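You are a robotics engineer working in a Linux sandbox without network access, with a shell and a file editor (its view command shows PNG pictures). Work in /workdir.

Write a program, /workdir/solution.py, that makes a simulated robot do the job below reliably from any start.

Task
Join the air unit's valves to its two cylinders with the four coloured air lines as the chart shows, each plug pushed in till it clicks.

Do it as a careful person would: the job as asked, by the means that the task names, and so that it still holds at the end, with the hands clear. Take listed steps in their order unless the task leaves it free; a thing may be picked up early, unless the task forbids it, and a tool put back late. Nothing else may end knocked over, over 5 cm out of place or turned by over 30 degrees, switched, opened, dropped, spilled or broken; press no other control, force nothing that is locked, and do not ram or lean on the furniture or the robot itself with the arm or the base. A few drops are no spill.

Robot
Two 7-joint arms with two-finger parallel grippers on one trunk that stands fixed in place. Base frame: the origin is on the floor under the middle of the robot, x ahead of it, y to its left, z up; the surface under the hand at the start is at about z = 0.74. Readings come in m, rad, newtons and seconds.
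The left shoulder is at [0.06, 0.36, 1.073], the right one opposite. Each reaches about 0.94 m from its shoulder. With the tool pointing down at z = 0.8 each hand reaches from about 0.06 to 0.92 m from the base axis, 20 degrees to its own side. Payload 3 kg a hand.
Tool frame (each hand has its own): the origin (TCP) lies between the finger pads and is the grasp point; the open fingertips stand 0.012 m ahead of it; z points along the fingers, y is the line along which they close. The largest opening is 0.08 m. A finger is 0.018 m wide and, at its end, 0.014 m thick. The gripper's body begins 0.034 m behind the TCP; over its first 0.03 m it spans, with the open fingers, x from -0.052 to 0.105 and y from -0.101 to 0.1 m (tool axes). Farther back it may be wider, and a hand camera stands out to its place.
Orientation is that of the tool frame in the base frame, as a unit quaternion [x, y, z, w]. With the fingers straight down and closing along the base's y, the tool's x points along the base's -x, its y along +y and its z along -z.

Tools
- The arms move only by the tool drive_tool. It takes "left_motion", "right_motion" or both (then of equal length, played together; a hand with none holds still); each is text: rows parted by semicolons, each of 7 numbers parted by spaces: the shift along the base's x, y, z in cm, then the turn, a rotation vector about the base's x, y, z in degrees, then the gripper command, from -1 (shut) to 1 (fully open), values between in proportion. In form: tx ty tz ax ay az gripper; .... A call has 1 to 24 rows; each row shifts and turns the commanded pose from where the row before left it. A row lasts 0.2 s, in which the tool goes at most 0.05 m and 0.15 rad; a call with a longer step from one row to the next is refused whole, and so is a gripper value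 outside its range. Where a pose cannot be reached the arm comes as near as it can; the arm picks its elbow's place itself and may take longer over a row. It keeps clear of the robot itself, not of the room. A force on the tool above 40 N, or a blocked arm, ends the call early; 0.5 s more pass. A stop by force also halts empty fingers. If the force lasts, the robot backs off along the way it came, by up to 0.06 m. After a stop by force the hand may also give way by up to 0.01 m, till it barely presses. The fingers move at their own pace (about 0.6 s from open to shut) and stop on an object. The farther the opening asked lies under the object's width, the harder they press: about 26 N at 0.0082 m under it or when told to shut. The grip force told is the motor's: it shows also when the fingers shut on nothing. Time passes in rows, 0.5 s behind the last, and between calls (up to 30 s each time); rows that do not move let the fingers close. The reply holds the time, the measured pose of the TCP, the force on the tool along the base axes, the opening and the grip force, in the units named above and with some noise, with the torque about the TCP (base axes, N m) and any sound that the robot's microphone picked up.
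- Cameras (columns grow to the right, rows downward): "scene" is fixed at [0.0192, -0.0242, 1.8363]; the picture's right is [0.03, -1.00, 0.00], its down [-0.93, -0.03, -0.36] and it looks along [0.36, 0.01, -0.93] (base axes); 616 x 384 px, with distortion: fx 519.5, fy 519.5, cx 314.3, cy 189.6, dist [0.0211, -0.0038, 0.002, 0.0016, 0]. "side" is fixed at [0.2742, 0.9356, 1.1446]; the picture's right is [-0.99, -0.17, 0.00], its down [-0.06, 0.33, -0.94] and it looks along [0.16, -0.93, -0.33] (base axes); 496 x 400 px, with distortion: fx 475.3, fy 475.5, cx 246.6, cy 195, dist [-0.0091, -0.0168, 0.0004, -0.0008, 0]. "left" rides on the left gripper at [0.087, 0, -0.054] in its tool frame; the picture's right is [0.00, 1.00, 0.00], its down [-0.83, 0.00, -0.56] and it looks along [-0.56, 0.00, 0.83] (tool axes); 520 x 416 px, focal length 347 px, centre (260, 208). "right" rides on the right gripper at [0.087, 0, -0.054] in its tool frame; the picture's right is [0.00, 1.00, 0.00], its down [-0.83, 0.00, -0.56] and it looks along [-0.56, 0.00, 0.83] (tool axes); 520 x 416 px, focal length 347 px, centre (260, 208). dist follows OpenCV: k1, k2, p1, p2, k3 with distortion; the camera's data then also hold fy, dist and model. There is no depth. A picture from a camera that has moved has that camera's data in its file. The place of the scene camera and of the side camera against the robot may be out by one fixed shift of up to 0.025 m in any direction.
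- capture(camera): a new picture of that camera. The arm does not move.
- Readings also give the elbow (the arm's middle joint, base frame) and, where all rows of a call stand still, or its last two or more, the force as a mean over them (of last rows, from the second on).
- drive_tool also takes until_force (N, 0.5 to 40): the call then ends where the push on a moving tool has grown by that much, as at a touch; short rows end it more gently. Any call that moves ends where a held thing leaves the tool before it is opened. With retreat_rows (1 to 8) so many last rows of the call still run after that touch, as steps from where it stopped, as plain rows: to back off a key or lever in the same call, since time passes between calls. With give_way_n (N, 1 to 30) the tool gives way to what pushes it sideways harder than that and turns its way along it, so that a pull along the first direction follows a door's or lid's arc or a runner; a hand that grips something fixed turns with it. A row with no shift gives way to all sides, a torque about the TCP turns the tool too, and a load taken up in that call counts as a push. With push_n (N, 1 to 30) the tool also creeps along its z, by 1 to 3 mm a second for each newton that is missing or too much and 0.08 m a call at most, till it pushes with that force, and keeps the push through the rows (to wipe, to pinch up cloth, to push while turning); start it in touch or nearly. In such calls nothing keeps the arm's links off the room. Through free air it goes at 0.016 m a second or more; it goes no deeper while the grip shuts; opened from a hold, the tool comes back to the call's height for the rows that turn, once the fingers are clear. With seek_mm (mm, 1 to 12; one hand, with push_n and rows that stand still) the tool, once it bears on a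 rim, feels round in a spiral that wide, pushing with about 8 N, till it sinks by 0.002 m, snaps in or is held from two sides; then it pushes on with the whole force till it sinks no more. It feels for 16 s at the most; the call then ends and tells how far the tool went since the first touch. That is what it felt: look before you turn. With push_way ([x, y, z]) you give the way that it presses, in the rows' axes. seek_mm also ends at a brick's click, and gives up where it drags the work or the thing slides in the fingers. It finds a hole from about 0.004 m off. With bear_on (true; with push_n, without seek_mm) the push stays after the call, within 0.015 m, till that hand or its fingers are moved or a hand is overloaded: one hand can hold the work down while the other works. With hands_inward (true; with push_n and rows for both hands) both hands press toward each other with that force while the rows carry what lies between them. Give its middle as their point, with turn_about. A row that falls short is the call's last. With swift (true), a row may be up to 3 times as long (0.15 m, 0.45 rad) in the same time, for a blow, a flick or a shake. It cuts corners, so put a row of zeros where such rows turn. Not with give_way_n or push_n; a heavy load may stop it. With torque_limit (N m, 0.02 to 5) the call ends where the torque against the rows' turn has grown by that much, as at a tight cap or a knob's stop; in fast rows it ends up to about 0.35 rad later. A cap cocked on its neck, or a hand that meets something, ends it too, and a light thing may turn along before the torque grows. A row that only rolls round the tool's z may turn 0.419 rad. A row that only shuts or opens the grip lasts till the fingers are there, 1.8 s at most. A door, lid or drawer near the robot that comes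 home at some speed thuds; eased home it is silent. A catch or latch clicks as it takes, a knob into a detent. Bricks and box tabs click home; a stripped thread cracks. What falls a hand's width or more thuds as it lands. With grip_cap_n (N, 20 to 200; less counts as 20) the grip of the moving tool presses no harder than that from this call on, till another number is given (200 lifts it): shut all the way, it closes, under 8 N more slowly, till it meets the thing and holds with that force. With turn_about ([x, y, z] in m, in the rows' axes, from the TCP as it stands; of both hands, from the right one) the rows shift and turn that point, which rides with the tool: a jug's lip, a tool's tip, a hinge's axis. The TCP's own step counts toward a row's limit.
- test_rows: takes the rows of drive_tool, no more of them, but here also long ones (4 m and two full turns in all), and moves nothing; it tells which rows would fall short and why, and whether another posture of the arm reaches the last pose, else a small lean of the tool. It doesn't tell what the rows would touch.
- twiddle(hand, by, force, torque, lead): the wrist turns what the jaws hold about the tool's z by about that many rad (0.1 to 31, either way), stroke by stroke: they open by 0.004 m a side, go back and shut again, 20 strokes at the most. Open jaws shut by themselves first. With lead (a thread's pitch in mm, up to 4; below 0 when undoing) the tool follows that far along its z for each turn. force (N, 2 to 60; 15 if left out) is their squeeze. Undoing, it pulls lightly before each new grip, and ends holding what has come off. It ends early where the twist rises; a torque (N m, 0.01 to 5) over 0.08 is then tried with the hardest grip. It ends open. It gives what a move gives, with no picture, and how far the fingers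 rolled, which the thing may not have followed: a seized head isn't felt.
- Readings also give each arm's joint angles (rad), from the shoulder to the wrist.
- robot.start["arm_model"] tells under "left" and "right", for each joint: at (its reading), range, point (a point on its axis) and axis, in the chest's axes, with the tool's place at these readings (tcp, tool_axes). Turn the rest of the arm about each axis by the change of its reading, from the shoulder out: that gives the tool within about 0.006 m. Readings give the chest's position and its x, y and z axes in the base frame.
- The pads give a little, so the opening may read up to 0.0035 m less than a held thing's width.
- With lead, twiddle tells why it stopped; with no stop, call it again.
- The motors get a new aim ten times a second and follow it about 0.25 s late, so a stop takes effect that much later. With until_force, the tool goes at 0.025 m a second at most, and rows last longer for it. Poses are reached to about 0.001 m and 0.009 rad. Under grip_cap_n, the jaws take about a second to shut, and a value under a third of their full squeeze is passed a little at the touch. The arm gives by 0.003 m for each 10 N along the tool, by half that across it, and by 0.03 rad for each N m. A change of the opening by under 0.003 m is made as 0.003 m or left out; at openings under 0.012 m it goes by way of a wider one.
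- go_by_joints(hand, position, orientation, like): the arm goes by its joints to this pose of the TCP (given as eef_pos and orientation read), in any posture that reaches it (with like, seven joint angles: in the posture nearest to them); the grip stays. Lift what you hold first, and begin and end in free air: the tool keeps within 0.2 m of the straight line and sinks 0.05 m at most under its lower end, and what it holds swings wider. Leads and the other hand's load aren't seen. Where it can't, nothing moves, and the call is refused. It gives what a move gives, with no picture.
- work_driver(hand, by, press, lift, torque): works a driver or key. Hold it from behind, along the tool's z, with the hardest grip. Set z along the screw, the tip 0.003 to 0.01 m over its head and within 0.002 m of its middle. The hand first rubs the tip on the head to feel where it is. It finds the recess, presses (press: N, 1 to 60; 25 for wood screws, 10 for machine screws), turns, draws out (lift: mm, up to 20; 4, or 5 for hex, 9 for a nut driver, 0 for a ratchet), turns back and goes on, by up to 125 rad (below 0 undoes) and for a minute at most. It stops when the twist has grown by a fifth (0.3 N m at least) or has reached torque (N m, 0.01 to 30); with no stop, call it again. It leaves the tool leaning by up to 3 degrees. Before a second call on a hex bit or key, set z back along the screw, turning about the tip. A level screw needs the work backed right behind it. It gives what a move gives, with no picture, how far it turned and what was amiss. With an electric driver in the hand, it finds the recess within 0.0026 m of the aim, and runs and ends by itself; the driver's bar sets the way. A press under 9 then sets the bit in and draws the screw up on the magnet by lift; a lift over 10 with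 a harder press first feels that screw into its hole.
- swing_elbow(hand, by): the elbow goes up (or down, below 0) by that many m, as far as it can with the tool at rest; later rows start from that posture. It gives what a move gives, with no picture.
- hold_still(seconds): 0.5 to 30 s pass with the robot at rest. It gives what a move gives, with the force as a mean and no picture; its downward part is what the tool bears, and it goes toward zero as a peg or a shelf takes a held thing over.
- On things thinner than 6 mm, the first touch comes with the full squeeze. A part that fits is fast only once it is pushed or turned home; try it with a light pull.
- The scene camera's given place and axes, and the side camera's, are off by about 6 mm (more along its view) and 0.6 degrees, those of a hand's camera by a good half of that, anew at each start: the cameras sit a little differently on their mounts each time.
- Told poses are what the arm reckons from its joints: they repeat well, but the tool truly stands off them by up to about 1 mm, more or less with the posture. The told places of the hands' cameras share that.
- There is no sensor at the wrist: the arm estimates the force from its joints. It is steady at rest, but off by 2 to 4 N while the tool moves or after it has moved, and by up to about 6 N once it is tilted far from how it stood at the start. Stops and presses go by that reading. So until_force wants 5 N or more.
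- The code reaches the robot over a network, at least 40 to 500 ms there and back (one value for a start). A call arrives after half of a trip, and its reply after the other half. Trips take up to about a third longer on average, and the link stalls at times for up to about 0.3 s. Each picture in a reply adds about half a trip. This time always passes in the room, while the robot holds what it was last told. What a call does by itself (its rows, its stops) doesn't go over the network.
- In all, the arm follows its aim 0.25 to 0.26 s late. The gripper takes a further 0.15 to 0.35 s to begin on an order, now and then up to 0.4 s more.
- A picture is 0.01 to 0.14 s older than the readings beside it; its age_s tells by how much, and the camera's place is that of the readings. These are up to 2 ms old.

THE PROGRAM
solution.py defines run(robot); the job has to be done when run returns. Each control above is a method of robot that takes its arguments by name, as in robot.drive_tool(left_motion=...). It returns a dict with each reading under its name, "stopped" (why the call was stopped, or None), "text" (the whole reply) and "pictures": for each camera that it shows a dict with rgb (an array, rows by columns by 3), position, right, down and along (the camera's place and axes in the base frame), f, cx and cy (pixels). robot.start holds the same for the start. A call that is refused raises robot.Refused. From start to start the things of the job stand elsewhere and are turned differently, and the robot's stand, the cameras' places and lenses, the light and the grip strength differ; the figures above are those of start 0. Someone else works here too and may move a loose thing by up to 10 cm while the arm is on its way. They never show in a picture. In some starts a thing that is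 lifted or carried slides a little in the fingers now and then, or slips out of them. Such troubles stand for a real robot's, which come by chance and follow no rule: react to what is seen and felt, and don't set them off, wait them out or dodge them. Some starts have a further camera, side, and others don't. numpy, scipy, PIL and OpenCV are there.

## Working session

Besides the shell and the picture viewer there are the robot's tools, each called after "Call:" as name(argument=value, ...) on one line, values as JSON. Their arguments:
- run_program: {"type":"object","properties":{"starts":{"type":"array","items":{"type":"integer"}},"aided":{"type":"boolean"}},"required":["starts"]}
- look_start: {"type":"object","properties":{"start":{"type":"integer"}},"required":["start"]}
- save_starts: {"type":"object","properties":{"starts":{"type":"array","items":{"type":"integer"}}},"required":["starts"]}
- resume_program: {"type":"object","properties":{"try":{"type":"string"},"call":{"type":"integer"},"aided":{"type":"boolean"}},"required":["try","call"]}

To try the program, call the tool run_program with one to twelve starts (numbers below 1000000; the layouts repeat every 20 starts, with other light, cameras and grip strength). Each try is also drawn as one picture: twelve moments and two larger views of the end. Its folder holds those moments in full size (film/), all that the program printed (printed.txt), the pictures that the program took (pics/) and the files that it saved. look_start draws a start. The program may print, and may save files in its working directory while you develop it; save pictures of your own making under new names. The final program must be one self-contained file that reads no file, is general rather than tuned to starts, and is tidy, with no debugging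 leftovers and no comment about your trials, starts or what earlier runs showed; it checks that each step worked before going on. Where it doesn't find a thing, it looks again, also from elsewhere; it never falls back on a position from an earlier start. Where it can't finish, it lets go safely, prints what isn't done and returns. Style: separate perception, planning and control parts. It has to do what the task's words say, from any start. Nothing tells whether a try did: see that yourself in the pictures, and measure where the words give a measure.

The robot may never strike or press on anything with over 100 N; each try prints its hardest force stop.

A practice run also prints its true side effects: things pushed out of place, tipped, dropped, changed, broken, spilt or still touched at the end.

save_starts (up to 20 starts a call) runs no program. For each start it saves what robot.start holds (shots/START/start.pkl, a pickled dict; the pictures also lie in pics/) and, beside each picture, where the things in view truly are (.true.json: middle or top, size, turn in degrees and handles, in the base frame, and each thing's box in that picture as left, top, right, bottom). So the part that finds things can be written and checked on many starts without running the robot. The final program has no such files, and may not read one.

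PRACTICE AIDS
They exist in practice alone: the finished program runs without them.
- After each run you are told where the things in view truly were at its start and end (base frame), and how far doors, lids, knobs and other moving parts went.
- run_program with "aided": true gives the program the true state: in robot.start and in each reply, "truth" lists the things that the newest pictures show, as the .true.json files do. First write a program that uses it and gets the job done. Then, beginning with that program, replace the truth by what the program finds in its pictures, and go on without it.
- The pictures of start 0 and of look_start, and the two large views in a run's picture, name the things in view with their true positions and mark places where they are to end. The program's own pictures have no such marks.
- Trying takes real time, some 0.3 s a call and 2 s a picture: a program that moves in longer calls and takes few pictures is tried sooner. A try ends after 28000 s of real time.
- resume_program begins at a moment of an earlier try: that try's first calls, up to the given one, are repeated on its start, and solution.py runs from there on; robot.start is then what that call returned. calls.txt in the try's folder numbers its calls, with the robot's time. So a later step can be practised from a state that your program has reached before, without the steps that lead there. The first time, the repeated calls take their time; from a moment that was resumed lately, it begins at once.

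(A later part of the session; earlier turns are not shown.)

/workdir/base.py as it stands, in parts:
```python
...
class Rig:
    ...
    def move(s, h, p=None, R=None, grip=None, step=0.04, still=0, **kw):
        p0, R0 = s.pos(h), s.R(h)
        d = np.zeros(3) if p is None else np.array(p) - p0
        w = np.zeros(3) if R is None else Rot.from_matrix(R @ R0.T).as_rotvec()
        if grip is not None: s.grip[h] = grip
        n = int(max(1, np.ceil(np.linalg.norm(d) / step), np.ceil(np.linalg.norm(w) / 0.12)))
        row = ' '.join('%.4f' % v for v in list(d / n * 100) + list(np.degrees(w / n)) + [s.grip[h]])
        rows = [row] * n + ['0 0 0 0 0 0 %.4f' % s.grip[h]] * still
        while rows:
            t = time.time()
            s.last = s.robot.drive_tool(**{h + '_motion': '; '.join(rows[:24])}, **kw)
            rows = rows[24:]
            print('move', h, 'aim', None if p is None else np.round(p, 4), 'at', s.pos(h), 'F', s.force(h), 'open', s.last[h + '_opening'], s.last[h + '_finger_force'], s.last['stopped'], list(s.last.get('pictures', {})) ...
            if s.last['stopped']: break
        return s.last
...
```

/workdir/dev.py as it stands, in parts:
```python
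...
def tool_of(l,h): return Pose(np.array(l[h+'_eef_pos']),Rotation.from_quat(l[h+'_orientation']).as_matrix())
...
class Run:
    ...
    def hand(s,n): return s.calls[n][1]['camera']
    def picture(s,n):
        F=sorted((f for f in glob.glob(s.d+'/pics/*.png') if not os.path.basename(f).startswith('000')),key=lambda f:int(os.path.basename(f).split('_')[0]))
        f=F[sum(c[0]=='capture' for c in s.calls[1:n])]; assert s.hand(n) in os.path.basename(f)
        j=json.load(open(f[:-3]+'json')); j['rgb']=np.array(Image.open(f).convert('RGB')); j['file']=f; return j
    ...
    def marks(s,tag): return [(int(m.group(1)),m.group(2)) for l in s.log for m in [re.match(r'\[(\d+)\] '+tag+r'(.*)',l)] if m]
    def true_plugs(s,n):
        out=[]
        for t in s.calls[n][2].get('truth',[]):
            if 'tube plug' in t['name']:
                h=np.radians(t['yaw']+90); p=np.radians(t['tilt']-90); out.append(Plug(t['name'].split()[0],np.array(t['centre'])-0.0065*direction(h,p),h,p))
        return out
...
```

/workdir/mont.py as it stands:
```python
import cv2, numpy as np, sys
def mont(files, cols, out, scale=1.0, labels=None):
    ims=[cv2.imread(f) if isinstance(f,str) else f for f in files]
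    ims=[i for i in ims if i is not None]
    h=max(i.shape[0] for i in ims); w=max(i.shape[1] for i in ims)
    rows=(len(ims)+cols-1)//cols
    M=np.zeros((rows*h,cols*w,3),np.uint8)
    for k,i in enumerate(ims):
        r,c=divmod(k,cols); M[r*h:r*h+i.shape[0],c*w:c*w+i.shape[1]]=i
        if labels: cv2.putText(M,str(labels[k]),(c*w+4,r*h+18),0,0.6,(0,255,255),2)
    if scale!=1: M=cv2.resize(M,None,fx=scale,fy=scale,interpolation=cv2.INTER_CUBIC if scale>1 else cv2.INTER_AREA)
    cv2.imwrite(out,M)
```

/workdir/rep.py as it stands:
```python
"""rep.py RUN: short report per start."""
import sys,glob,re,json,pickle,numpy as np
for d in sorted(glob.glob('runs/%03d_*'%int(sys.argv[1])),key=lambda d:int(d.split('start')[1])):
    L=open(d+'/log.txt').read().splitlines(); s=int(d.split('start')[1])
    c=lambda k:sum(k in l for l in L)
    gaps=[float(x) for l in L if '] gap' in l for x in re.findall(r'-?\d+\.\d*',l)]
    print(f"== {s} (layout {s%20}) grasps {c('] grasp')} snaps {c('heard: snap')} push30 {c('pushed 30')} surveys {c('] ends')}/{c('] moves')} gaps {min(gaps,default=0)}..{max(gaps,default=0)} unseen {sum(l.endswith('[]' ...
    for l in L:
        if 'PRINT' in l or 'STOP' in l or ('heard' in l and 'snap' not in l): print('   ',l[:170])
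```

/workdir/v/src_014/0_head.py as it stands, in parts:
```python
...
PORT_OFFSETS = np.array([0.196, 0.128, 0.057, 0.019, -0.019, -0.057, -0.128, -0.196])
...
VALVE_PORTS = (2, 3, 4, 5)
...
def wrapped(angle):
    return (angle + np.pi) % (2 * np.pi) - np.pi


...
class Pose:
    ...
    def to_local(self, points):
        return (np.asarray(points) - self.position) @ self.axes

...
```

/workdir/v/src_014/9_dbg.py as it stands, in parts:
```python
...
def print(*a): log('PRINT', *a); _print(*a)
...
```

Call:
run_program(starts=[100,101,106,107,108,111,113,116,117,118,119,102], aided=true)

```text
start 100: the program ran to its end; ended at 566 s after 240 calls; force stops 0; side effects: none; picture: runs/019_start100/film.png
truly, at the start (base frame, m): blue air line middle [0.473, -0.372, 0.743]; blue tube plug middle [0.556, -0.321, 0.747], turned -71.0 degrees; blue tube plug middle [0.57, -0.362, 0.747], turned -71.0 degrees; red air line middle [0.525, 0.463, 0.743]; red tube plug middle [0.617, 0.428, 0.747], turned -124.0 degrees; red tube plug middle [0.592, 0.392, 0.747], turned -124.0 degrees; yellow air line middle [0.363, 0.3, 0.743]; yellow tube plug middle [0.453, 0.338, 0.747], turned -80.0 degrees; yellow tube plug middle [0.461, 0.295, 0.747], turned -80.0 degrees; green air line middle [0.295, -0.468, 0.743]; green tube plug middle [0.381, -0.423, 0.747], turned -75.0 degrees; green tube plug middle [0.392, -0.465, 0.747], turned -75.0 degrees; air line chart middle [0.668, -0.044, 0.875], turned -100.0 degrees
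truly, at the end (base frame, m): blue air line middle [0.341, 0.081, 0.76]; blue tube plug middle [0.432, 0.118, 0.782], turned -90.0 degrees; blue tube plug middle [0.431, 0.047, 0.782], turned -91.0 degrees; red air line middle [0.347, 0.099, 0.765]; red tube plug middle [0.43, 0.186, 0.782], turned -92.0 degrees; red tube plug middle [0.431, 0.009, 0.782], turned -90.0 degrees; yellow air line middle [0.347, -0.116, 0.766]; yellow tube plug middle [0.431, -0.029, 0.782], turned -90.0 degrees; yellow tube plug middle [0.431, -0.206, 0.782], turned -91.0 degrees; green air line middle [0.34, -0.102, 0.761]; green tube plug middle [0.431, -0.067, 0.782], turned -90.0 degrees; green tube plug middle [0.431, -0.138, 0.782], turned -90.0 degrees
Setback: the blue plug has slid between the fingers
All four lines are joined as the chart shows.

start 101: the program ran to its end; ended at 536 s after 211 calls; force stops 0; side effects: none; picture: runs/019_start101/film.png
truly, at the start (base frame, m): blue air line middle [0.526, -0.3, 0.743]; blue tube plug middle [0.624, -0.323, 0.747], turned -125.0 degrees; blue tube plug middle [0.599, -0.359, 0.747], turned -125.0 degrees; red air line middle [0.564, 0.349, 0.743]; red tube plug middle [0.658, 0.375, 0.747], turned -88.0 degrees; red tube plug middle [0.66, 0.331, 0.747], turned -88.0 degrees; yellow air line middle [0.38, 0.331, 0.743]; yellow tube plug middle [0.477, 0.34, 0.747], turned -98.0 degrees; yellow tube plug middle [0.471, 0.296, 0.747], turned -98.0 degrees; green air line middle [0.322, -0.455, 0.743]; green tube plug middle [0.403, -0.401, 0.747], turned -69.0 degrees; green tube plug middle [0.419, -0.442, 0.747], turned -69.0 degrees; air line chart middle [0.768, 0.031, 0.875], turned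 -102.0 degrees
truly, at the end (base frame, m): blue air line middle [0.392, 0.072, 0.761]; blue tube plug middle [0.481, 0.118, 0.782], turned -92.0 degrees; blue tube plug middle [0.481, 0.047, 0.782], turned -90.0 degrees; red air line middle [0.397, 0.099, 0.766]; red tube plug middle [0.481, 0.186, 0.782], turned -91.0 degrees; red tube plug middle [0.48, 0.009, 0.782], turned -92.0 degrees; yellow air line middle [0.397, -0.116, 0.766]; yellow tube plug middle [0.481, -0.029, 0.782], turned -91.0 degrees; yellow tube plug middle [0.481, -0.206, 0.782], turned -90.0 degrees; green air line middle [0.39, -0.101, 0.761]; green tube plug middle [0.481, -0.068, 0.782], turned -89.0 degrees; green tube plug middle [0.481, -0.138, 0.782], turned -90.0 degrees
All four lines are joined as the chart shows.

start 106: the program ran to its end; ended at 546 s after 218 calls; force stops 0; side effects: none; picture: runs/019_start106/film.png
truly, at the start (base frame, m): blue air line middle [0.454, -0.204, 0.743]; blue tube plug middle [0.548, -0.229, 0.747], turned -118.0 degrees; blue tube plug middle [0.528, -0.268, 0.747], turned -118.0 degrees; red air line middle [0.515, 0.421, 0.743]; red tube plug middle [0.578, 0.495, 0.747], turned -53.0 degrees; red tube plug middle [0.605, 0.46, 0.747], turned -53.0 degrees; yellow air line middle [0.665, 0.351, 0.743]; yellow tube plug middle [0.763, 0.35, 0.747], turned -103.0 degrees; yellow tube plug middle [0.753, 0.307, 0.747], turned -103.0 degrees; green air line middle [0.622, -0.291, 0.743]; green tube plug middle [0.716, -0.267, 0.747], turned -89.0 degrees; green tube plug middle [0.717, -0.31, 0.747], turned -89.0 degrees; air line chart middle [0.876, -0.005, 0.875], turned -98.0 degrees
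truly, at the end (base frame, m): blue air line middle [0.49, 0.132, 0.761]; blue tube plug middle [0.581, 0.168, 0.782], turned -92.0 degrees; blue tube plug middle [0.581, 0.096, 0.782], turned -89.0 degrees; red air line middle [0.497, 0.149, 0.766]; red tube plug middle [0.581, 0.236, 0.782], turned -91.0 degrees; red tube plug middle [0.581, 0.059, 0.782], turned -92.0 degrees; yellow air line middle [0.497, -0.068, 0.766]; yellow tube plug middle [0.581, 0.021, 0.782], turned -90.0 degrees; yellow tube plug middle [0.581, -0.157, 0.782], turned -89.0 degrees; green air line middle [0.49, -0.051, 0.761]; green tube plug middle [0.581, -0.017, 0.782], turned -91.0 degrees; green tube plug middle [0.581, -0.088, 0.782], turned -90.0 degrees
All four lines are joined as the chart shows.

start 107: the program ran to its end; ended at 502 s after 222 calls; force stops 0; side effects: none; picture: runs/019_start107/film.png
truly, at the start (base frame, m): blue air line middle [0.485, -0.19, 0.743]; blue tube plug middle [0.58, -0.21, 0.747], turned -115.0 degrees; blue tube plug middle [0.562, -0.25, 0.747], turned -115.0 degrees; red air line middle [0.628, 0.496, 0.743]; red tube plug middle [0.726, 0.498, 0.747], turned -102.0 degrees; red tube plug middle [0.717, 0.455, 0.747], turned -102.0 degrees; yellow air line middle [0.611, 0.367, 0.743]; yellow tube plug middle [0.693, 0.403, 0.747], turned -64.0 degrees; yellow tube plug middle [0.712, 0.364, 0.747], turned -64.0 degrees; green air line middle [0.632, -0.361, 0.743]; green tube plug middle [0.696, -0.288, 0.747], turned -54.0 degrees; green tube plug middle [0.722, -0.324, 0.747], turned -54.0 degrees
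truly, at the end (base frame, m): blue air line middle [0.491, 0.185, 0.759]; blue tube plug middle [0.581, 0.218, 0.781], turned -91.0 degrees; blue tube plug middle [0.581, 0.147, 0.782], turned -90.0 degrees; red air line middle [0.498, 0.199, 0.765]; red tube plug middle [0.581, 0.286, 0.782], turned -91.0 degrees; red tube plug middle [0.581, 0.109, 0.782], turned -91.0 degrees; yellow air line middle [0.498, -0.011, 0.766]; yellow tube plug middle [0.581, 0.071, 0.782], turned -90.0 degrees; yellow tube plug middle [0.581, -0.106, 0.782], turned -90.0 degrees; green air line middle [0.49, -0.001, 0.761]; green tube plug middle [0.581, 0.033, 0.782], turned -90.0 degrees; green tube plug middle [0.581, -0.038, 0.782], turned -91.0 degrees
Setback: the hand met something on its way down to the red line
All four lines are joined as the chart shows.

start 108: the program ran to its end; ended at 620 s after 239 calls; force stops 0; side effects: none; picture: runs/019_start108/film.png
truly, at the start (base frame, m): blue air line middle [0.314, -0.205, 0.743]; blue tube plug middle [0.41, -0.222, 0.747], turned -113.0 degrees; blue tube plug middle [0.392, -0.262, 0.747], turned -113.0 degrees; red air line middle [0.498, 0.465, 0.743]; red tube plug middle [0.595, 0.479, 0.747], turned -95.0 degrees; red tube plug middle [0.591, 0.435, 0.747], turned -95.0 degrees; yellow air line middle [0.554, 0.358, 0.743]; yellow tube plug middle [0.652, 0.361, 0.747], turned -101.0 degrees; yellow tube plug middle [0.644, 0.318, 0.747], turned -101.0 degrees; green air line middle [0.406, -0.357, 0.743]; green tube plug middle [0.503, -0.369, 0.747], turned -110.0 degrees; green tube plug middle [0.487, -0.411, 0.747], turned -110.0 degrees; air line chart middle [0.771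, -0.076, 0.875], turned -89.0 degrees; tied tube coil middle [0.9, 0.46, 0.751], turned -160.0 degrees
truly, at the end (base frame, m): blue air line middle [0.39, 0.132, 0.761]; blue tube plug middle [0.481, 0.168, 0.782], turned -92.0 degrees; blue tube plug middle [0.481, 0.097, 0.782], turned -89.0 degrees; red air line middle [0.397, 0.147, 0.766]; red tube plug middle [0.482, 0.236, 0.782], turned -90.0 degrees; red tube plug middle [0.481, 0.059, 0.782], turned -91.0 degrees; yellow air line middle [0.397, -0.065, 0.766]; yellow tube plug middle [0.481, 0.021, 0.782], turned -90.0 degrees; yellow tube plug middle [0.481, -0.156, 0.782], turned -91.0 degrees; green air line middle [0.39, -0.054, 0.761]; green tube plug middle [0.481, -0.017, 0.782], turned -90.0 degrees; green tube plug middle [0.481, -0.088, 0.782], turned -90.0 degrees
Setback: the yellow plug has slid between the fingers
All four lines are joined as the chart shows.

start 111: the program ran to its end; ended at 751 s after 305 calls; force stops 0; side effects: none; picture: runs/019_start111/film.png
truly, at the start (base frame, m): blue air line middle [0.588, -0.282, 0.743]; blue tube plug middle [0.665, -0.222, 0.747], turned -65.0 degrees; blue tube plug middle [0.683, -0.262, 0.747], turned -65.0 degrees; red air line middle [0.542, 0.417, 0.743]; red tube plug middle [0.624, 0.471, 0.747], turned -70.0 degrees; red tube plug middle [0.639, 0.429, 0.747], turned -69.0 degrees; yellow air line middle [0.463, 0.372, 0.744]; yellow tube plug middle [0.561, 0.375, 0.747], turned -101.0 degrees; yellow tube plug middle [0.551, 0.329, 0.747], turned -103.0 degrees; green air line middle [0.55, -0.382, 0.743]; green tube plug middle [0.648, -0.38, 0.747], turned -102.0 degrees; green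 tube plug middle [0.639, -0.423, 0.747], turned -102.0 degrees; air line chart middle [0.804, 0.013, 0.875], turned -87.0 degrees
truly, at the end (base frame, m): blue air line middle [0.44, 0.129, 0.761]; blue tube plug middle [0.531, 0.168, 0.782], turned -91.0 degrees; blue tube plug middle [0.531, 0.097, 0.781], turned -90.0 degrees; red air line middle [0.448, 0.148, 0.768]; red tube plug middle [0.531, 0.236, 0.782], turned -90.0 degrees; red tube plug middle [0.531, 0.059, 0.782], turned -89.0 degrees; yellow air line middle [0.447, -0.067, 0.766]; yellow tube plug middle [0.531, 0.021, 0.782], turned -91.0 degrees; yellow tube plug middle [0.531, -0.156, 0.782], turned -92.0 degrees; green air line middle [0.44, -0.053, 0.76]; green tube plug middle [0.531, -0.017, 0.782], turned -91.0 degrees; green tube plug middle [0.531, -0.088, 0.782], turned -90.0 degrees
Setback: the fingers are 0.0170 m apart, which is not a plug's width
Setback: the fingers are 0.0176 m apart, which is not a plug's width
All four lines are joined as the chart shows.

start 113: the program ran to its end; ended at 535 s after 218 calls; force stops 0; side effects: none; picture: runs/019_start113/film.png
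truly, at the start (base frame, m): blue air line middle [0.329, -0.346, 0.743]; blue tube plug middle [0.427, -0.344, 0.747], turned -102.0 degrees; blue tube plug middle [0.417, -0.387, 0.747], turned -102.0 degrees; red air line middle [0.384, 0.263, 0.743]; red tube plug middle [0.466, 0.317, 0.747], turned -70.0 degrees; red tube plug middle [0.481, 0.275, 0.747], turned -70.0 degrees; yellow air line middle [0.526, 0.173, 0.743]; yellow tube plug middle [0.621, 0.196, 0.747], turned -89.0 degrees; yellow tube plug middle [0.621, 0.152, 0.747], turned -89.0 degrees; green air line middle [0.526, -0.518, 0.743]; green tube plug middle [0.622, -0.5, 0.747], turned -93.0 degrees; green tube plug middle [0.619, -0.544, 0.747], turned -93.0 degrees; air line chart middle [0.756, -0.143, 0.875], turned -103.0 degrees; tied tube coil middle [0.9, 0.31, 0.751], turned -160.0 degrees
truly, at the end (base frame, m): blue air line middle [0.39, -0.015, 0.761]; blue tube plug middle [0.481, 0.018, 0.782], turned -90.0 degrees; blue tube plug middle [0.481, -0.053, 0.782], turned -91.0 degrees; red air line middle [0.396, -0.003, 0.769]; red tube plug middle [0.481, 0.086, 0.782], turned -90.0 degrees; red tube plug middle [0.481, -0.091, 0.782], turned -91.0 degrees; yellow air line middle [0.398, -0.217, 0.765]; yellow tube plug middle [0.481, -0.129, 0.782], turned -90.0 degrees; yellow tube plug middle [0.481, -0.306, 0.782], turned -90.0 degrees; green air line middle [0.391, -0.203, 0.758]; green tube plug middle [0.481, -0.167, 0.782], turned -90.0 degrees; green tube plug middle [0.481, -0.238, 0.781], turned -90.0 degrees
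All four lines are joined as the chart shows.

start 116: the program ran to its end; ended at 637 s after 249 calls; force stops 0; side effects: none; picture: runs/019_start116/film.png
truly, at the start (base frame, m): blue air line middle [0.559, -0.272, 0.743]; blue tube plug middle [0.634, -0.209, 0.747], turned -63.0 degrees; blue tube plug middle [0.654, -0.248, 0.747], turned -63.0 degrees; red air line middle [0.514, 0.524, 0.743]; red tube plug middle [0.612, 0.523, 0.747], turned -103.0 degrees; red tube plug middle [0.602, 0.48, 0.747], turned -103.0 degrees; yellow air line middle [0.357, 0.418, 0.743]; yellow tube plug middle [0.455, 0.406, 0.747], turned -110.0 degrees; yellow tube plug middle [0.439, 0.364, 0.747], turned -110.0 degrees; green air line middle [0.353, -0.345, 0.743]; green tube plug middle [0.448, -0.321, 0.747], turned -89.0 degrees; green tube plug middle [0.449, -0.365, 0.747], turned -89.0 degrees; air line chart middle [0.773, 0.134, 0.875], turned -82.0 degrees
truly, at the end (base frame, m): blue air line middle [0.391, 0.177, 0.761]; blue tube plug middle [0.482, 0.218, 0.782], turned -90.0 degrees; blue tube plug middle [0.481, 0.147, 0.782], turned -90.0 degrees; red air line middle [0.398, 0.2, 0.765]; red tube plug middle [0.482, 0.286, 0.782], turned -91.0 degrees; red tube plug middle [0.481, 0.109, 0.782], turned -92.0 degrees; yellow air line middle [0.397, -0.019, 0.766]; yellow tube plug middle [0.481, 0.07, 0.783], turned -88.0 degrees; yellow tube plug middle [0.481, -0.106, 0.782], turned -91.0 degrees; green air line middle [0.39, -0.001, 0.761]; green tube plug middle [0.481, 0.033, 0.782], turned -91.0 degrees; green tube plug middle [0.481, -0.038, 0.782], turned -90.0 degrees
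Setback: the left hand ended 0.086 m short (stopped in row 10 (left hand): the held thing left the tool; the commanded pose is now the measured one)
All four lines are joined as the chart shows.

start 117: the program ran to its end; ended at 819 s after 313 calls; force stops 0; side effects: none; picture: runs/019_start117/film.png
truly, at the start (base frame, m): blue air line middle [0.602, -0.332, 0.743]; blue tube plug middle [0.702, -0.335, 0.747], turned -129.0 degrees; blue tube plug middle [0.675, -0.369, 0.747], turned -129.0 degrees; red air line middle [0.389, 0.321, 0.743]; red tube plug middle [0.462, 0.386, 0.747], turned -61.0 degrees; red tube plug middle [0.483, 0.348, 0.747], turned -61.0 degrees; yellow air line middle [0.521, 0.297, 0.743]; yellow tube plug middle [0.619, 0.306, 0.747], turned -98.0 degrees; yellow tube plug middle [0.613, 0.263, 0.747], turned -98.0 degrees; green air line middle [0.419, -0.506, 0.743]; green tube plug middle [0.504, -0.458, 0.747], turned -74.0 degrees; green tube plug middle [0.516, -0.5, 0.747], turned -74.0 degrees; air line chart middle [0.753, -0.016, 0.875], turned -92.0 degrees
truly, at the end (base frame, m): blue air line middle [0.45, 0.002, 0.762]; blue tube plug middle [0.531, 0.068, 0.782], turned -90.0 degrees; blue tube plug middle [0.531, -0.003, 0.782], turned -90.0 degrees; red air line middle [0.449, 0.047, 0.763]; red tube plug middle [0.531, 0.136, 0.782], turned -90.0 degrees; red tube plug middle [0.531, -0.041, 0.782], turned -90.0 degrees; yellow air line middle [0.449, -0.168, 0.762]; yellow tube plug middle [0.531, -0.079, 0.782], turned -90.0 degrees; yellow tube plug middle [0.531, -0.256, 0.782], turned -91.0 degrees; green air line middle [0.469, -0.18, 0.761]; green tube plug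 middle [0.531, -0.117, 0.782], turned -90.0 degrees; green tube plug middle [0.531, -0.188, 0.782], turned -90.0 degrees
Setback: the red plug did not click into CLAMP IN
Setback: the red plug has slid between the fingers
All four lines are joined as the chart shows.

start 118: the program ran to its end; ended at 513 s after 208 calls; force stops 0; side effects: none; picture: runs/019_start118/film.png
truly, at the start (base frame, m): blue air line middle [0.493, -0.343, 0.743]; blue tube plug middle [0.592, -0.333, 0.747], turned -103.0 degrees; blue tube plug middle [0.582, -0.376, 0.747], turned -103.0 degrees; red air line middle [0.536, 0.229, 0.745]; red tube plug middle [0.613, 0.227, 0.747], turned -77.0 degrees; red tube plug middle [0.623, 0.184, 0.747], turned -77.0 degrees; yellow air line middle [0.459, 0.326, 0.743]; yellow tube plug middle [0.554, 0.302, 0.747], turned -117.0 degrees; yellow tube plug middle [0.534, 0.263, 0.747], turned -117.0 degrees; green air line middle [0.431, -0.409, 0.743]; green tube plug middle [0.528, -0.419, 0.747], turned -109.0 degrees; green tube plug middle [0.514, -0.461, 0.747], turned -109.0 degrees; air line chart middle [0.745, -0.098, 0.875], turned -82.0 degrees
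truly, at the end (base frame, m): blue air line middle [0.34, 0.025, 0.761]; blue tube plug middle [0.431, 0.068, 0.782], turned -91.0 degrees; blue tube plug middle [0.43, -0.004, 0.782], turned -89.0 degrees; red air line middle [0.353, 0.064, 0.766]; red tube plug middle [0.431, 0.136, 0.782], turned -91.0 degrees; red tube plug middle [0.431, -0.041, 0.782], turned -92.0 degrees; yellow air line middle [0.347, -0.166, 0.766]; yellow tube plug middle [0.431, -0.079, 0.782], turned -91.0 degrees; yellow tube plug middle [0.431, -0.256, 0.782], turned -89.0 degrees; green air line middle [0.34, -0.149, 0.761]; green tube plug middle [0.431, -0.117, 0.782], turned -91.0 degrees; green tube plug middle [0.431, -0.188, 0.782], turned -91.0 degrees
All four lines are joined as the chart shows.

start 119: the program ran to its end; ended at 590 s after 227 calls; force stops 0; side effects: none; picture: runs/019_start119/film.png
truly, at the start (base frame, m): blue air line middle [0.45, -0.386, 0.743]; blue tube plug middle [0.548, -0.398, 0.747], turned -113.0 degrees; blue tube plug middle [0.53, -0.438, 0.747], turned -113.0 degrees; red air line middle [0.509, 0.393, 0.743]; red tube plug middle [0.598, 0.351, 0.747], turned -128.0 degrees; red tube plug middle [0.571, 0.316, 0.747], turned -128.0 degrees; yellow air line middle [0.573, 0.173, 0.743]; yellow tube plug middle [0.67, 0.187, 0.747], turned -95.0 degrees; yellow tube plug middle [0.667, 0.143, 0.747], turned -95.0 degrees; green air line middle [0.357, -0.551, 0.743]; green tube plug middle [0.442, -0.502, 0.747], turned -73.0 degrees; green tube plug middle [0.455, -0.545, 0.747], turned -73.0 degrees; air line chart middle [0.694, -0.229, 0.875], turned -92.0 degrees
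truly, at the end (base frame, m): blue air line middle [0.391, -0.024, 0.761]; blue tube plug middle [0.481, 0.018, 0.782], turned -90.0 degrees; blue tube plug middle [0.481, -0.053, 0.782], turned -91.0 degrees; red air line middle [0.397, -0.001, 0.766]; red tube plug middle [0.481, 0.086, 0.782], turned -92.0 degrees; red tube plug middle [0.481, -0.09, 0.782], turned -92.0 degrees; yellow air line middle [0.397, -0.218, 0.766]; yellow tube plug middle [0.481, -0.129, 0.782], turned -90.0 degrees; yellow tube plug middle [0.481, -0.306, 0.782], turned -90.0 degrees; green air line middle [0.39, -0.201, 0.761]; green tube plug middle [0.481, -0.167, 0.782], turned -90.0 degrees; green tube plug middle [0.481, -0.238, 0.782], turned -90.0 degrees
All four lines are joined as the chart shows.

start 102: the program ran to its end; ended at 524 s after 211 calls; force stops 0; side effects: none; picture: runs/019_start102/film.png
truly, at the start (base frame, m): blue air line middle [0.273, -0.245, 0.743]; blue tube plug middle [0.364, -0.28, 0.747], turned -124.0 degrees; blue tube plug middle [0.34, -0.316, 0.747], turned -124.0 degrees; red air line middle [0.471, 0.348, 0.743]; red tube plug middle [0.569, 0.346, 0.747], turned -104.0 degrees; red tube plug middle [0.558, 0.303, 0.747], turned -104.0 degrees; yellow air line middle [0.375, 0.26, 0.743]; yellow tube plug middle [0.469, 0.234, 0.747], turned -118.0 degrees; yellow tube plug middle [0.449, 0.195, 0.747], turned -118.0 degrees; green air line middle [0.294, -0.447, 0.743]; green tube plug middle [0.384, -0.484, 0.747], turned -126.0 degrees; green tube plug middle [0.358, -0.52, 0.747], turned -126.0 degrees; air line chart middle [0.741, -0.07, 0.875], turned -81.0 degrees
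truly, at the end (base frame, m): blue air line middle [0.34, -0.019, 0.761]; blue tube plug middle [0.431, 0.018, 0.782], turned -91.0 degrees; blue tube plug middle [0.431, -0.053, 0.782], turned -90.0 degrees; red air line middle [0.347, -0.001, 0.766]; red tube plug middle [0.431, 0.086, 0.782], turned -91.0 degrees; red tube plug middle [0.431, -0.091, 0.782], turned -91.0 degrees; yellow air line middle [0.347, -0.218, 0.766]; yellow tube plug middle [0.431, -0.129, 0.782], turned -89.0 degrees; yellow tube plug middle [0.431, -0.306, 0.782], turned -90.0 degrees; green air line middle [0.34, -0.2, 0.761]; green tube plug middle [0.431, -0.167, 0.782], turned -91.0 degrees; green tube plug middle [0.431, -0.238, 0.782], turned -91.0 degrees
All four lines are joined as the chart shows.
```

```bash
cd /workdir; python3 rep.py 19 | cut -c1-200; grep -h clinging runs/019*/log.txt
```

```text
== 100 (layout 0) grasps 9 snaps 8 push30 3 surveys 9/9 gaps 0.0..2.2 unseen 2
    [100] PRINT Setback: the blue plug has slid between the fingers
    [240] PRINT All four lines are joined as the chart shows.
== 101 (layout 1) grasps 8 snaps 8 push30 0 surveys 8/8 gaps 0.2..2.1 unseen 0
    [211] PRINT All four lines are joined as the chart shows.
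== 102 (layout 2) grasps 8 snaps 8 push30 2 surveys 8/8 gaps -0.5..1.8 unseen 1
    [211] PRINT All four lines are joined as the chart shows.
== 106 (layout 6) grasps 8 snaps 8 push30 4 surveys 8/8 gaps -0.0..1.6 unseen 2
    [218] PRINT All four lines are joined as the chart shows.
== 107 (layout 7) grasps 9 snaps 8 push30 0 surveys 9/9 gaps -0.4..2.2 unseen 2
    [139] PRINT Setback: the hand met something on its way down to the red line
    [222] PRINT All four lines are joined as the chart shows.
== 108 (layout 8) grasps 9 snaps 8 push30 5 surveys 9/9 gaps -0.3..2.6 unseen 0
    [199] PRINT Setback: the yellow plug has slid between the fingers
    [239] PRINT All four lines are joined as the chart shows.
== 111 (layout 11) grasps 10 snaps 8 push30 5 surveys 13/13 gaps -0.2..1.5 unseen 2
    [173] PRINT Setback: the fingers are 0.0170 m apart, which is not a plug's width
    [193] PRINT Setback: the fingers are 0.0176 m apart, which is not a plug's width
    [305] PRINT All four lines are joined as the chart shows.
== 113 (layout 13) grasps 8 snaps 8 push30 4 surveys 8/8 gaps -0.1..2.1 unseen 2
    [218] PRINT All four lines are joined as the chart shows.
== 116 (layout 16) grasps 9 snaps 8 push30 5 surveys 9/9 gaps -0.6..2.2 unseen 0
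    [71]     heard: thud
    [71]     STOP stopped in row 10 (left hand): the held thing left the tool; the commanded pose is now the measured one
    [71] PRINT Setback: the left hand ended 0.086 m short (stopped in row 10 (left hand): the held thing left the tool; the commanded pose is now the measured one)
    [249] PRINT All four lines are joined as the chart shows.
== 117 (layout 17) grasps 10 snaps 8 push30 9 surveys 10/10 gaps 0.3..1.7 unseen 1
    [156] PRINT Setback: the red plug did not click into CLAMP IN
    [184] PRINT Setback: the red plug has slid between the fingers
    [313] PRINT All four lines are joined as the chart shows.
== 118 (layout 18) grasps 8 snaps 8 push30 0 surveys 8/8 gaps -0.7..2.3 unseen 1
    [208] PRINT All four lines are joined as the chart shows.
== 119 (layout 19) grasps 8 snaps 8 push30 5 surveys 8/8 gaps -0.1..1.6 unseen 2
    [227] PRINT All four lines are joined as the chart shows.
```

```bash
cd /workdir; sed -n '/\[14[0-9]\] ends/,$p' runs/019_start111/log.txt | grep -v -E "gap|heard|touch|pushed" | cut -c1-230 | head -34; python3 t22.py 019 | cut -c1-22,66-
```

```text
[145] ends {'red': [(0.133, 0.423, -4), (0.145, 0.406, 9)], 'yellow': [(-0.121, -0.034, 58)]}
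[145] moves [('yellow', 'left', False, 4, 2.8), ('yellow', 'right', False, 4, 2.9), ('red', 'left', False, 3, 6.9), ('red', 'left', False, 3, 7.4)]
[147] grasp yellow moved [ 1.5 -1.9] skew 0 lean 17 open 0.021 cost 1.21 clear 0.0087
[150] down False [-0.3  0.1 -0.2]
[153] held (array([-0.5,  0. ,  0.1]), -3.5)
[167] ends {'red': [(0.135, 0.423, -4), (0.145, 0.406, 7)]}
[167] moves [('red', 'left', False, 3, 6.8), ('red', 'left', False, 3, 7.3), ('red', 'left', False, 3, 7.8), ('red', 'left', False, 0, 8.5)]
[169] grasp red moved [2.5 2.7] skew -36 lean 17 open 0.042 cost 2.26 clear 0.0848
[172] down False [-0.2 -0.  -1.3]
[173] PRINT Setback: the fingers are 0.0170 m apart, which is not a plug's width
[187] ends {'red': [(0.129, 0.421, -18), (0.152, 0.402, 1)]}
[187] moves [('red', 'left', False, 3, 4.8), ('red', 'left', False, 3, 5.2), ('red', 'left', False, 3, 5.7), ('red', 'left', False, 0, 7.1)]
[189] grasp red moved [2.2 2.5] skew -24 lean 6 open 0.035 cost 0.66 clear 0.0799
[192] down False [ 0.1 -0.1 -0.6]
[193] PRINT Setback: the fingers are 0.0176 m apart, which is not a plug's width
[207] ends {'red': [(0.13, 0.42, -20), (0.151, 0.4, 1)]}
[207] moves [('red', 'left', False, 0, 7.2), ('red', 'left', False, 3, 4.9), ('red', 'left', False, 0, 7.7), ('red', 'left', False, 3, 5.3)]
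[209] grasp red moved [2.4 4. ] skew -24 lean 6 open 0.03 cost 2.24 clear 0.0931
[212] down False [ 0.  -0.9  0.3]
[219] held (array([-1.4,  0. , -2.2]), -1.5)
[233] ends {'red': [(-0.134, 0.03, -60)]}
[233] moves [('red', 'left', 3, 2.0), ('red', 'left', 3, 2.2), ('red', 'left', 4, 2.2), ('red', 'left', 3, 2.3)]
[237] down False [0.5 0.2 0.4]
[238] pinch red [-0.177  0.12   0.012] -68 [-0.191  0.091  0.016] -70 rest 0.09 opening 0.0022
[248] ends {'red': [(-0.131, 0.03, -67)]}
[248] moves [('red', 'left', 1, 1.7), ('red', 'left', 1, 1.8), ('red', 'left', 1, 1.8), ('red', 'left', 1, 1.9)]
[252] down True [0.5 0.1 2.2]
[253] pinch red [-0.145  0.065  0.012] -67 [-0.184  0.035  0.016] -50 rest 0.038 opening 0.0032
[263] ends {'red': [(-0.133, 0.027, -73)]}
[263] moves [('red', 'left', 2, 2.0), ('red', 'left', 2, 2.2), ('red', 'left', 4, 2.2), ('red', 'left', 4, 2.3)]
[267] down True [-0.4  0.3  3.5]
[268] pinch red [-0.152  0.082  0.012] -102 [-0.191  0.193  0.016] -80 rest 0.048 opening 0.0022
[280] ends {'red': [(-0.173, 0.14, -71)]}
[280] moves [('red', 'right', False, 3, 1.5), ('red', 'right', 1, 1.7), ('red', 'right', 1, 1.7), ('red', 'left', 1, 1.2)]
```

```bash
cd /workdir; python3 - <<'E'
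from dev import *
from mont import mont
ims=[];L=[]
for d,lo,hi in (('019_start111',160,270),('019_start107',130,150)):
    R=Run(d)
    for n,t in R.marks('grasp'):
        if lo<=n<=hi: ims.append(R.picture(n)['file']); L.append(f'{d[-3:]} {n} {t[:6]}')
    if d.endswith('111'):
        for n,t in R.marks('pinch'):
            m=next(k for k in range(n,999) if R.calls[k][0]=='capture' and R.hand(k)=='left'); ims.append(R.picture(m)['file']); L.append(f'after drag {n}')
mont(ims,3,'v/m.png',1.0,L)
E
```

```text
(no output)
```

View /workdir/v/m.png

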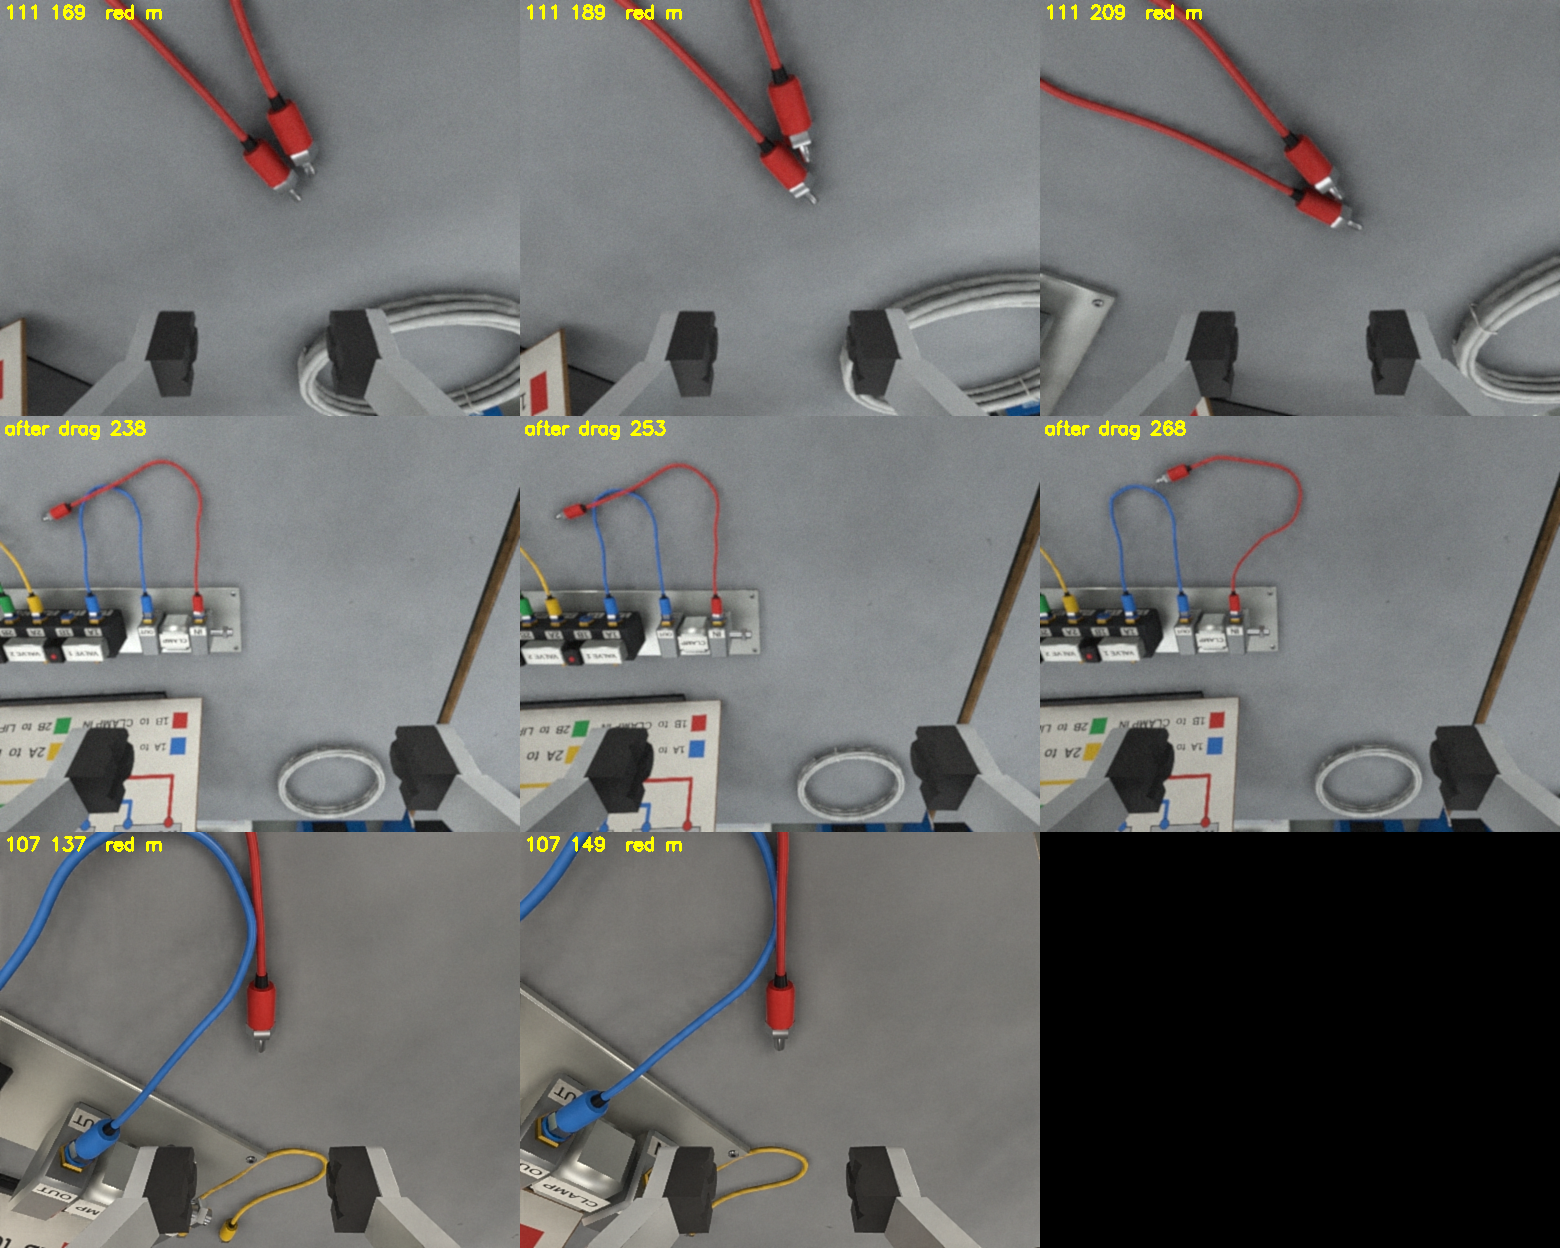

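```bash
cd /workdir; cat > t22.py <<'E'
"""Free plug through each landing (mirrored so that the second port is at +y; y from the first port)."""
from dev import *
import sys
G={}
for d in [x for a in sys.argv[1:] for x in sorted(glob.glob('runs/'+a+'*'))]:
    R=Run(d); F=R.unit.frame
    for n,t in R.marks('grasp'):
        c=t.split()[0]; h=R.hand(n)
        e=next((q for q,_ in R.marks('held') if q>n),None); nx=next((q for q,_ in R.marks('grasp') if q>n),10**6)
        if not e or e>nx: continue
        seq=[m for m in range(n+1,e) if R.calls[m][0]=='drive_tool']
        T=lambda k:F.to_local(tool_of(R.calls[k][2],h).position)
        top=[k for k in seq if T(k)[2]>0.33]
        if not top: continue
        port=int(np.argmin(abs(PORT_OFFSETS-T(seq[-1])[1])))
        other,=set(R.chart.lines[c])-{port}; s=np.sign(PORT_OFFSETS[other]-PORT_OFFSETS[port])
        def free(k):
            tp=tool_of(R.calls[k][2],h).position
            P=sorted((p for p in R.true_plugs(k) if p.colour==c),key=lambda p:-np.linalg.norm(p.centre-tp))
            return P[0] if len(P) and np.linalg.norm(P[0].centre-tp)>0.02 else None
        sw=[np.hypot(*(F.to_local(free(k).centre)-T(k)-[-0.059,0,0])[:2])*1e3 for k in top if free(k)]
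        p=free(seq[-1])
        if not p: continue
        q=F.to_local(p.centre)
        G.setdefault((abs(port-other)>1,port in VALVE_PORTS),[]).append(f"{d.split('start')[1]}{c[0]}:sw{max(sw,default=0):.0f} a{s*(T(top[-1])[1]-PORT_OFFSETS[port])*1e3:.0f}({q[0]*1000:.0f},{s*(q[1]-PORT_OFFSETS[port])*1000:.0f},h{s*np.degrees(wrapped(p.heading-F.heading)):.0f})")
for k in sorted(G): print('long' if k[0] else 'short','valve' if k[1] else 'cyl',' '.join(G[k]))
E
python3 t22.py 019; sed -n '/\[12[0-9]\] ends/,/\[21[0-9]\] ends/p' runs/019_start117/log.txt | grep -v -E "gap" | cut -c1-200; grep -E "touch|pushed" runs/019_start117/log.txt | head -14
```

```text
short cyl 113b:sw5 a126(-134,107,h48)
short valve 100g:sw5 a126(-137,104,h51) 100b:sw59 a126(-86,108,h33) 101g:sw9 a126(-138,112,h48) 101b:sw9 a125(-150,87,h51) 102b:sw10 a126(-134,105,h47) 102g:sw4 a126(-134,104,h49) 106b:sw7 a127(-136,106,h50) 106g:sw7 a125(-145,106,h59) 107g:sw30 a125(-100,109,h42) 107b:sw10 a101(-116,100,h39) 108b:sw7 a126(-137,114,h51) 108g:sw11 a126(-149,107,h59) 111g:sw11 a126(-138,111,h56) 111b:sw11 a126(-136,111,h53) 113g:sw56 a126(-162,168,h78) 116g:sw6 a126(-140,107,h52) 116b:sw10 a126(-138,109,h46) 117g:sw7 a126(-176,-78,h-111) 117b:sw12 a126(-198,62,h69) 118g:sw3 a126(-142,108,h52) 118b:sw7 a126(-154,90,h54) 119g:sw4 a126(-147,107,h57) 119b:sw6 a126(-148,105,h51)
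long cyl 111y:sw16 a232(-119,159,h46) 111r:sw16 a234(-130,166,h60) 116r:sw9 a232(-155,181,h73) 116y:sw5 a232(-154,175,h68) 117r:sw22 a233(-118,186,h61) 117y:sw5 a232(-133,188,h75) 118r:sw24 a232(-165,125,h52) 119y:sw13 a233(-149,184,h73)
long valve 100y:sw30 a232(-141,183,h69) 100r:sw6 a232(-141,188,h65) 101r:sw9 a232(-145,181,h69) 101y:sw10 a232(-150,184,h75) 102r:sw6 a233(-145,179,h68) 102y:sw28 a232(-142,175,h68) 106r:sw3 a232(-145,178,h67) 106y:sw26 a231(-145,178,h68) 107r:sw63 a232(-118,122,h30) 107y:sw19 a232(-172,114,h60) 108r:sw6 a232(-142,179,h68) 108y:sw30 a232(-145,179,h68) 113r:sw7 a232(-147,179,h69) 113y:sw31 a232(-90,123,h28) 117r:sw9 a231(-152,186,h53) 117r:sw9 a232(-144,191,h53) 118y:sw35 a232(-151,178,h71) 119r:sw8 a232(-148,180,h66)
[27] touch [-5.5 -0.1 -0.1] 0 True
[28] pushed 22 [-4.5  0.1  3.8] 0
[29] pushed 30 [-2.4 -0.7  3. ] 0
[34] touch [-10.9   0.2  -0.6] 0 True
[35] pushed 22 [ 0.6 -0.2  0.1] 1
[56] touch [-7.9  0.1 -0.8] 0 True
[57] pushed 22 [-3.5  0.7  1.1] 0
[58] pushed 30 [ 1.5 -0.2  0.2] 1
[83] touch [-7.   0.4 -0. ] 0 True
[84] pushed 22 [-5.6 -0.2  3.6] 0
[85] pushed 30 [-3.6  0.5  2.8] 0
[90] touch [-9.7  0.1 -0. ] 0 True
[91] pushed 22 [-0.5 -0.1  0.6] 1
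[112] touch [-5.9  0.3 -0.4] 0 True
```

```bash
cd /workdir; grep -v -E "gap|ends" runs/019_start117/log.txt | cut -c1-130 | sed 's/array//' | head -90; python3 - <<'E'
from dev import *
for d in sorted(glob.glob('runs/019*')):
    R=Run(d); f=[o[k[0:k.index('_')]+'_finger_force'] for n,a,o in R.calls[1:] if 'push_n' in a for k in a if k.endswith('_motion')]
    print(d[-3:],'grip force',np.round(np.median(f),1),'push30',len(R.marks('pushed 30')))
E
```

```text
[8] unit [ 0.5438 -0.06    0.736 ] -> [ 0.5425 -0.0601  0.7394] 0.0 [0, 1, 2, 3, 4, 5, 6, 7]
[10] chart [0.226 0.045 0.   ] -1 {'red': (3, 0), 'yellow': (4, 7), 'green': (5, 6), 'blue': (2, 1)}
[13] moves [('green', 'right', False, 5, 3.9), ('green', 'right', False, 5, 4.3), ('green', 'right', False, 6, 4.5), ('green', 'ri
[15] grasp green moved [3.1 0.1] skew 0 lean 6 open 0.026 cost 0.0 clear 0.0711
[18] down False [ 0.2 -0.   0.1]
[25] held (([-0.6,  0. , -0.9]), -1.0)
[27] touch [-5.5 -0.1 -0.1] 0 True
[28] pushed 22 [-4.5  0.1  3.8] 0
[29] pushed 30 [-2.4 -0.7  3. ] 0
[32] held (([-0.1, -0. , -0.2]), 0.0)
[34] touch [-10.9   0.2  -0.6] 0 True
[35]     heard: snap
[35] pushed 22 [ 0.6 -0.2  0.1] 1
[46] moves [('green', 'right', False, 6, 0.8), ('green', 'left', False, 6, 1.2), ('blue', 'right', False, 2, 8.0), ('blue', 'right
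[48] grasp green moved [2.6 1.3] skew 0 lean 6 open 0.026 cost 0.0 clear 0.077
[51] down False [-0.1 -0.  -0. ]
[54] held (([-0.9, -0. , -1.3]), -1.5)
[56] touch [-7.9  0.1 -0.8] 0 True
[57] pushed 22 [-3.5  0.7  1.1] 0
[58]     heard: snap
[58] pushed 30 [ 1.5 -0.2  0.2] 1
[69] moves [('blue', 'right', False, 2, 4.9), ('yellow', 'left', False, 7, 5.0), ('blue', 'right', False, 2, 5.3), ('yellow', 'lef
[71] grasp blue moved [ 3.7 -0.1] skew -24 lean 6 open 0.035 cost 0.42 clear 0.0076
[74] down False [-0.  -0.3 -0.3]
[81] held (([-0.7, -0. , -1.4]), 0.5)
[83] touch [-7.   0.4 -0. ] 0 True
[84] pushed 22 [-5.6 -0.2  3.6] 0
[85] pushed 30 [-3.6  0.5  2.8] 0
[88] held (([-0.7,  0. , -0.9]), -1.5)
[90] touch [-9.7  0.1 -0. ] 0 True
[91]     heard: snap
[91] pushed 22 [-0.5 -0.1  0.6] 1
[102] moves [('blue', 'right', False, 1, 1.1), ('blue', 'left', False, 1, 1.1), ('yellow', 'left', False, 7, 8.0), ('yellow', 'lef
[104] grasp blue moved [2.8 0.9] skew 0 lean 6 open 0.026 cost 0.0 clear 0.0673
[107] down False [ 0.2  0.1 -0.2]
[110] held (([-0.4,  0. , -0.8]), 0.0)
[112] touch [-5.9  0.3 -0.4] 0 True
[113] pushed 22 [-4.4 -0.1  2.9] 0
[114] pushed 30 [-2.9  0.9  2.6] 0
[117] held (([-0.3, -0. , -0.5]), -0.5)
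[119] touch [-6.9 -0.1 -0.2] 0 True
[120]     heard: snap
[120] pushed 22 [1.  0.1 0.6] 1
[132] moves [('red', 'left', False, 0, 4.7), ('yellow', 'left', False, 7, 5.0), ('red', 'left', False, 0, 5.2), ('yellow', 'left',
[134] grasp red moved [ 3.7 -0.4] skew 0 lean 6 open 0.026 cost 0.0 clear 0.1066
[137] down False [-0.2  0.  -0.3]
[144] held (([-0.7,  0. , -1. ]), -1.0)
[146] touch [-7.2  0.1 -0.5] 0 True
[147] pushed 22 [-4.1 -0.8  1.9] 0
[148] pushed 30 [-2.1 -0.1  2.4] 0
[151] held (([-0.5, -0. , -0.4]), -2.5)
[153] touch [-7.3 -0.2 -0.4] 0 True
[154] pushed 22 [-4.  -0.9  2.7] 0
[155] pushed 30 [-1.9  0.   2.5] 0
[156] PRINT Setback: the red plug did not click into CLAMP IN
[172] moves [('red', 'left', False, 3, 3.2), ('red', 'right', False, 3, 3.5), ('red', 'right', False, 0, 3.6), ('red', 'left', Fal
[174] grasp red moved [3.4 1. ] skew 12 lean 6 open 0.03 cost 0.28 clear 0.0166
[177] down False [ 0.6 -0.1  0.1]
[184] held (([-1.4, -0. , -2.8]), 6.5)
[184] PRINT Setback: the red plug has slid between the fingers
[200] moves [('red', 'right', False, 3, 3.1), ('red', 'right', False, 3, 3.5), ('red', 'left', False, 3, 2.9), ('red', 'right', Fa
[202] grasp red moved [1.3 0.6] skew 0 lean 6 open 0.026 cost 0.0 clear 0.0215
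[205] down False [-0.5 -0.6 -0.7]
[212] held (([-1.3,  0. , -1.9]), -3.0)
[214] touch [-12.1   0.3  -0.5] 0 True
[215]     heard: snap
[215] pushed 22 [-0.7 -0.1  0.6] 1
[226] moves [('red', 'right', False, 0, 1.2), ('red', 'left', False, 0, 0.8), ('yellow', 'left', False, 4, 5.4), ('yellow', 'left'
[228] grasp red moved [ 3.1 -0.1] skew 0 lean 6 open 0.026 cost 0.0 clear 0.0119
[231] down False [ 0.3  0.4 -0.2]
[234] held (([-0.9, -0. , -1. ]), -4.0)
[236] touch [-6.1  0.1 -0.2] 0 True
[237] pushed 22 [-2.6 -0.8  4.2] 0
[238] pushed 30 [-1.6  0.3  0.3] 0
[241] held (([-0.1,  0. ,  0.7]), -3.5)
[243] touch [-3.8 -0.3 -0.6] 0 True
[244] pushed 22 [ 0.8 -0.3 -0.2] 0
[245]     heard: snap
[245] pushed 30 [ 2.7  0.  -0. ] 1
[256] moves [('yellow', 'left', False, 7, 5.0), ('yellow', 'left', False, 4, 5.4), ('yellow', 'left', False, 7, 5.5), ('yellow', '
[258] grasp yellow moved [ 3.8 -1.2] skew 0 lean 6 open 0.026 cost 0.14 clear 0.0063
[261] down False [-0.4  0.9 -0.3]
[268] held (([-0.7,  0. , -1.1]), -0.5)
[270] touch [-6.2 -0.2 -0.1] 0 True
[271]     heard: snap
[271] pushed 22 [0.  0.  1.1] 1
[282] moves [('yellow', 'right', False, 4, 1.2), ('yellow', 'left', False, 4, 2.1), ('yellow', 'right', False, None, 10.0), ('yell
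[284] grasp yellow moved [ 2.4 -0.8] skew 0 lean 6 open 0.026 cost 0.84 clear 0.0028
[287] down False [0.2 0.2 0.5]
[290] held (([-0.5, -0. , -0.7]), -0.5)
100 grip force 37.1 push30 3
101 grip force 36.8 push30 0
102 grip force 28.9 push30 2
106 grip force 31.1 push30 4
107 grip force 28.8 push30 0
108 grip force 26.0 push30 5
111 grip force 44.0 push30 5
113 grip force 27.0 push30 4
116 grip force 27.9 push30 5
117 grip force 33.1 push30 9
118 grip force 28.0 push30 0
119 grip force 33.1 push30 5
```

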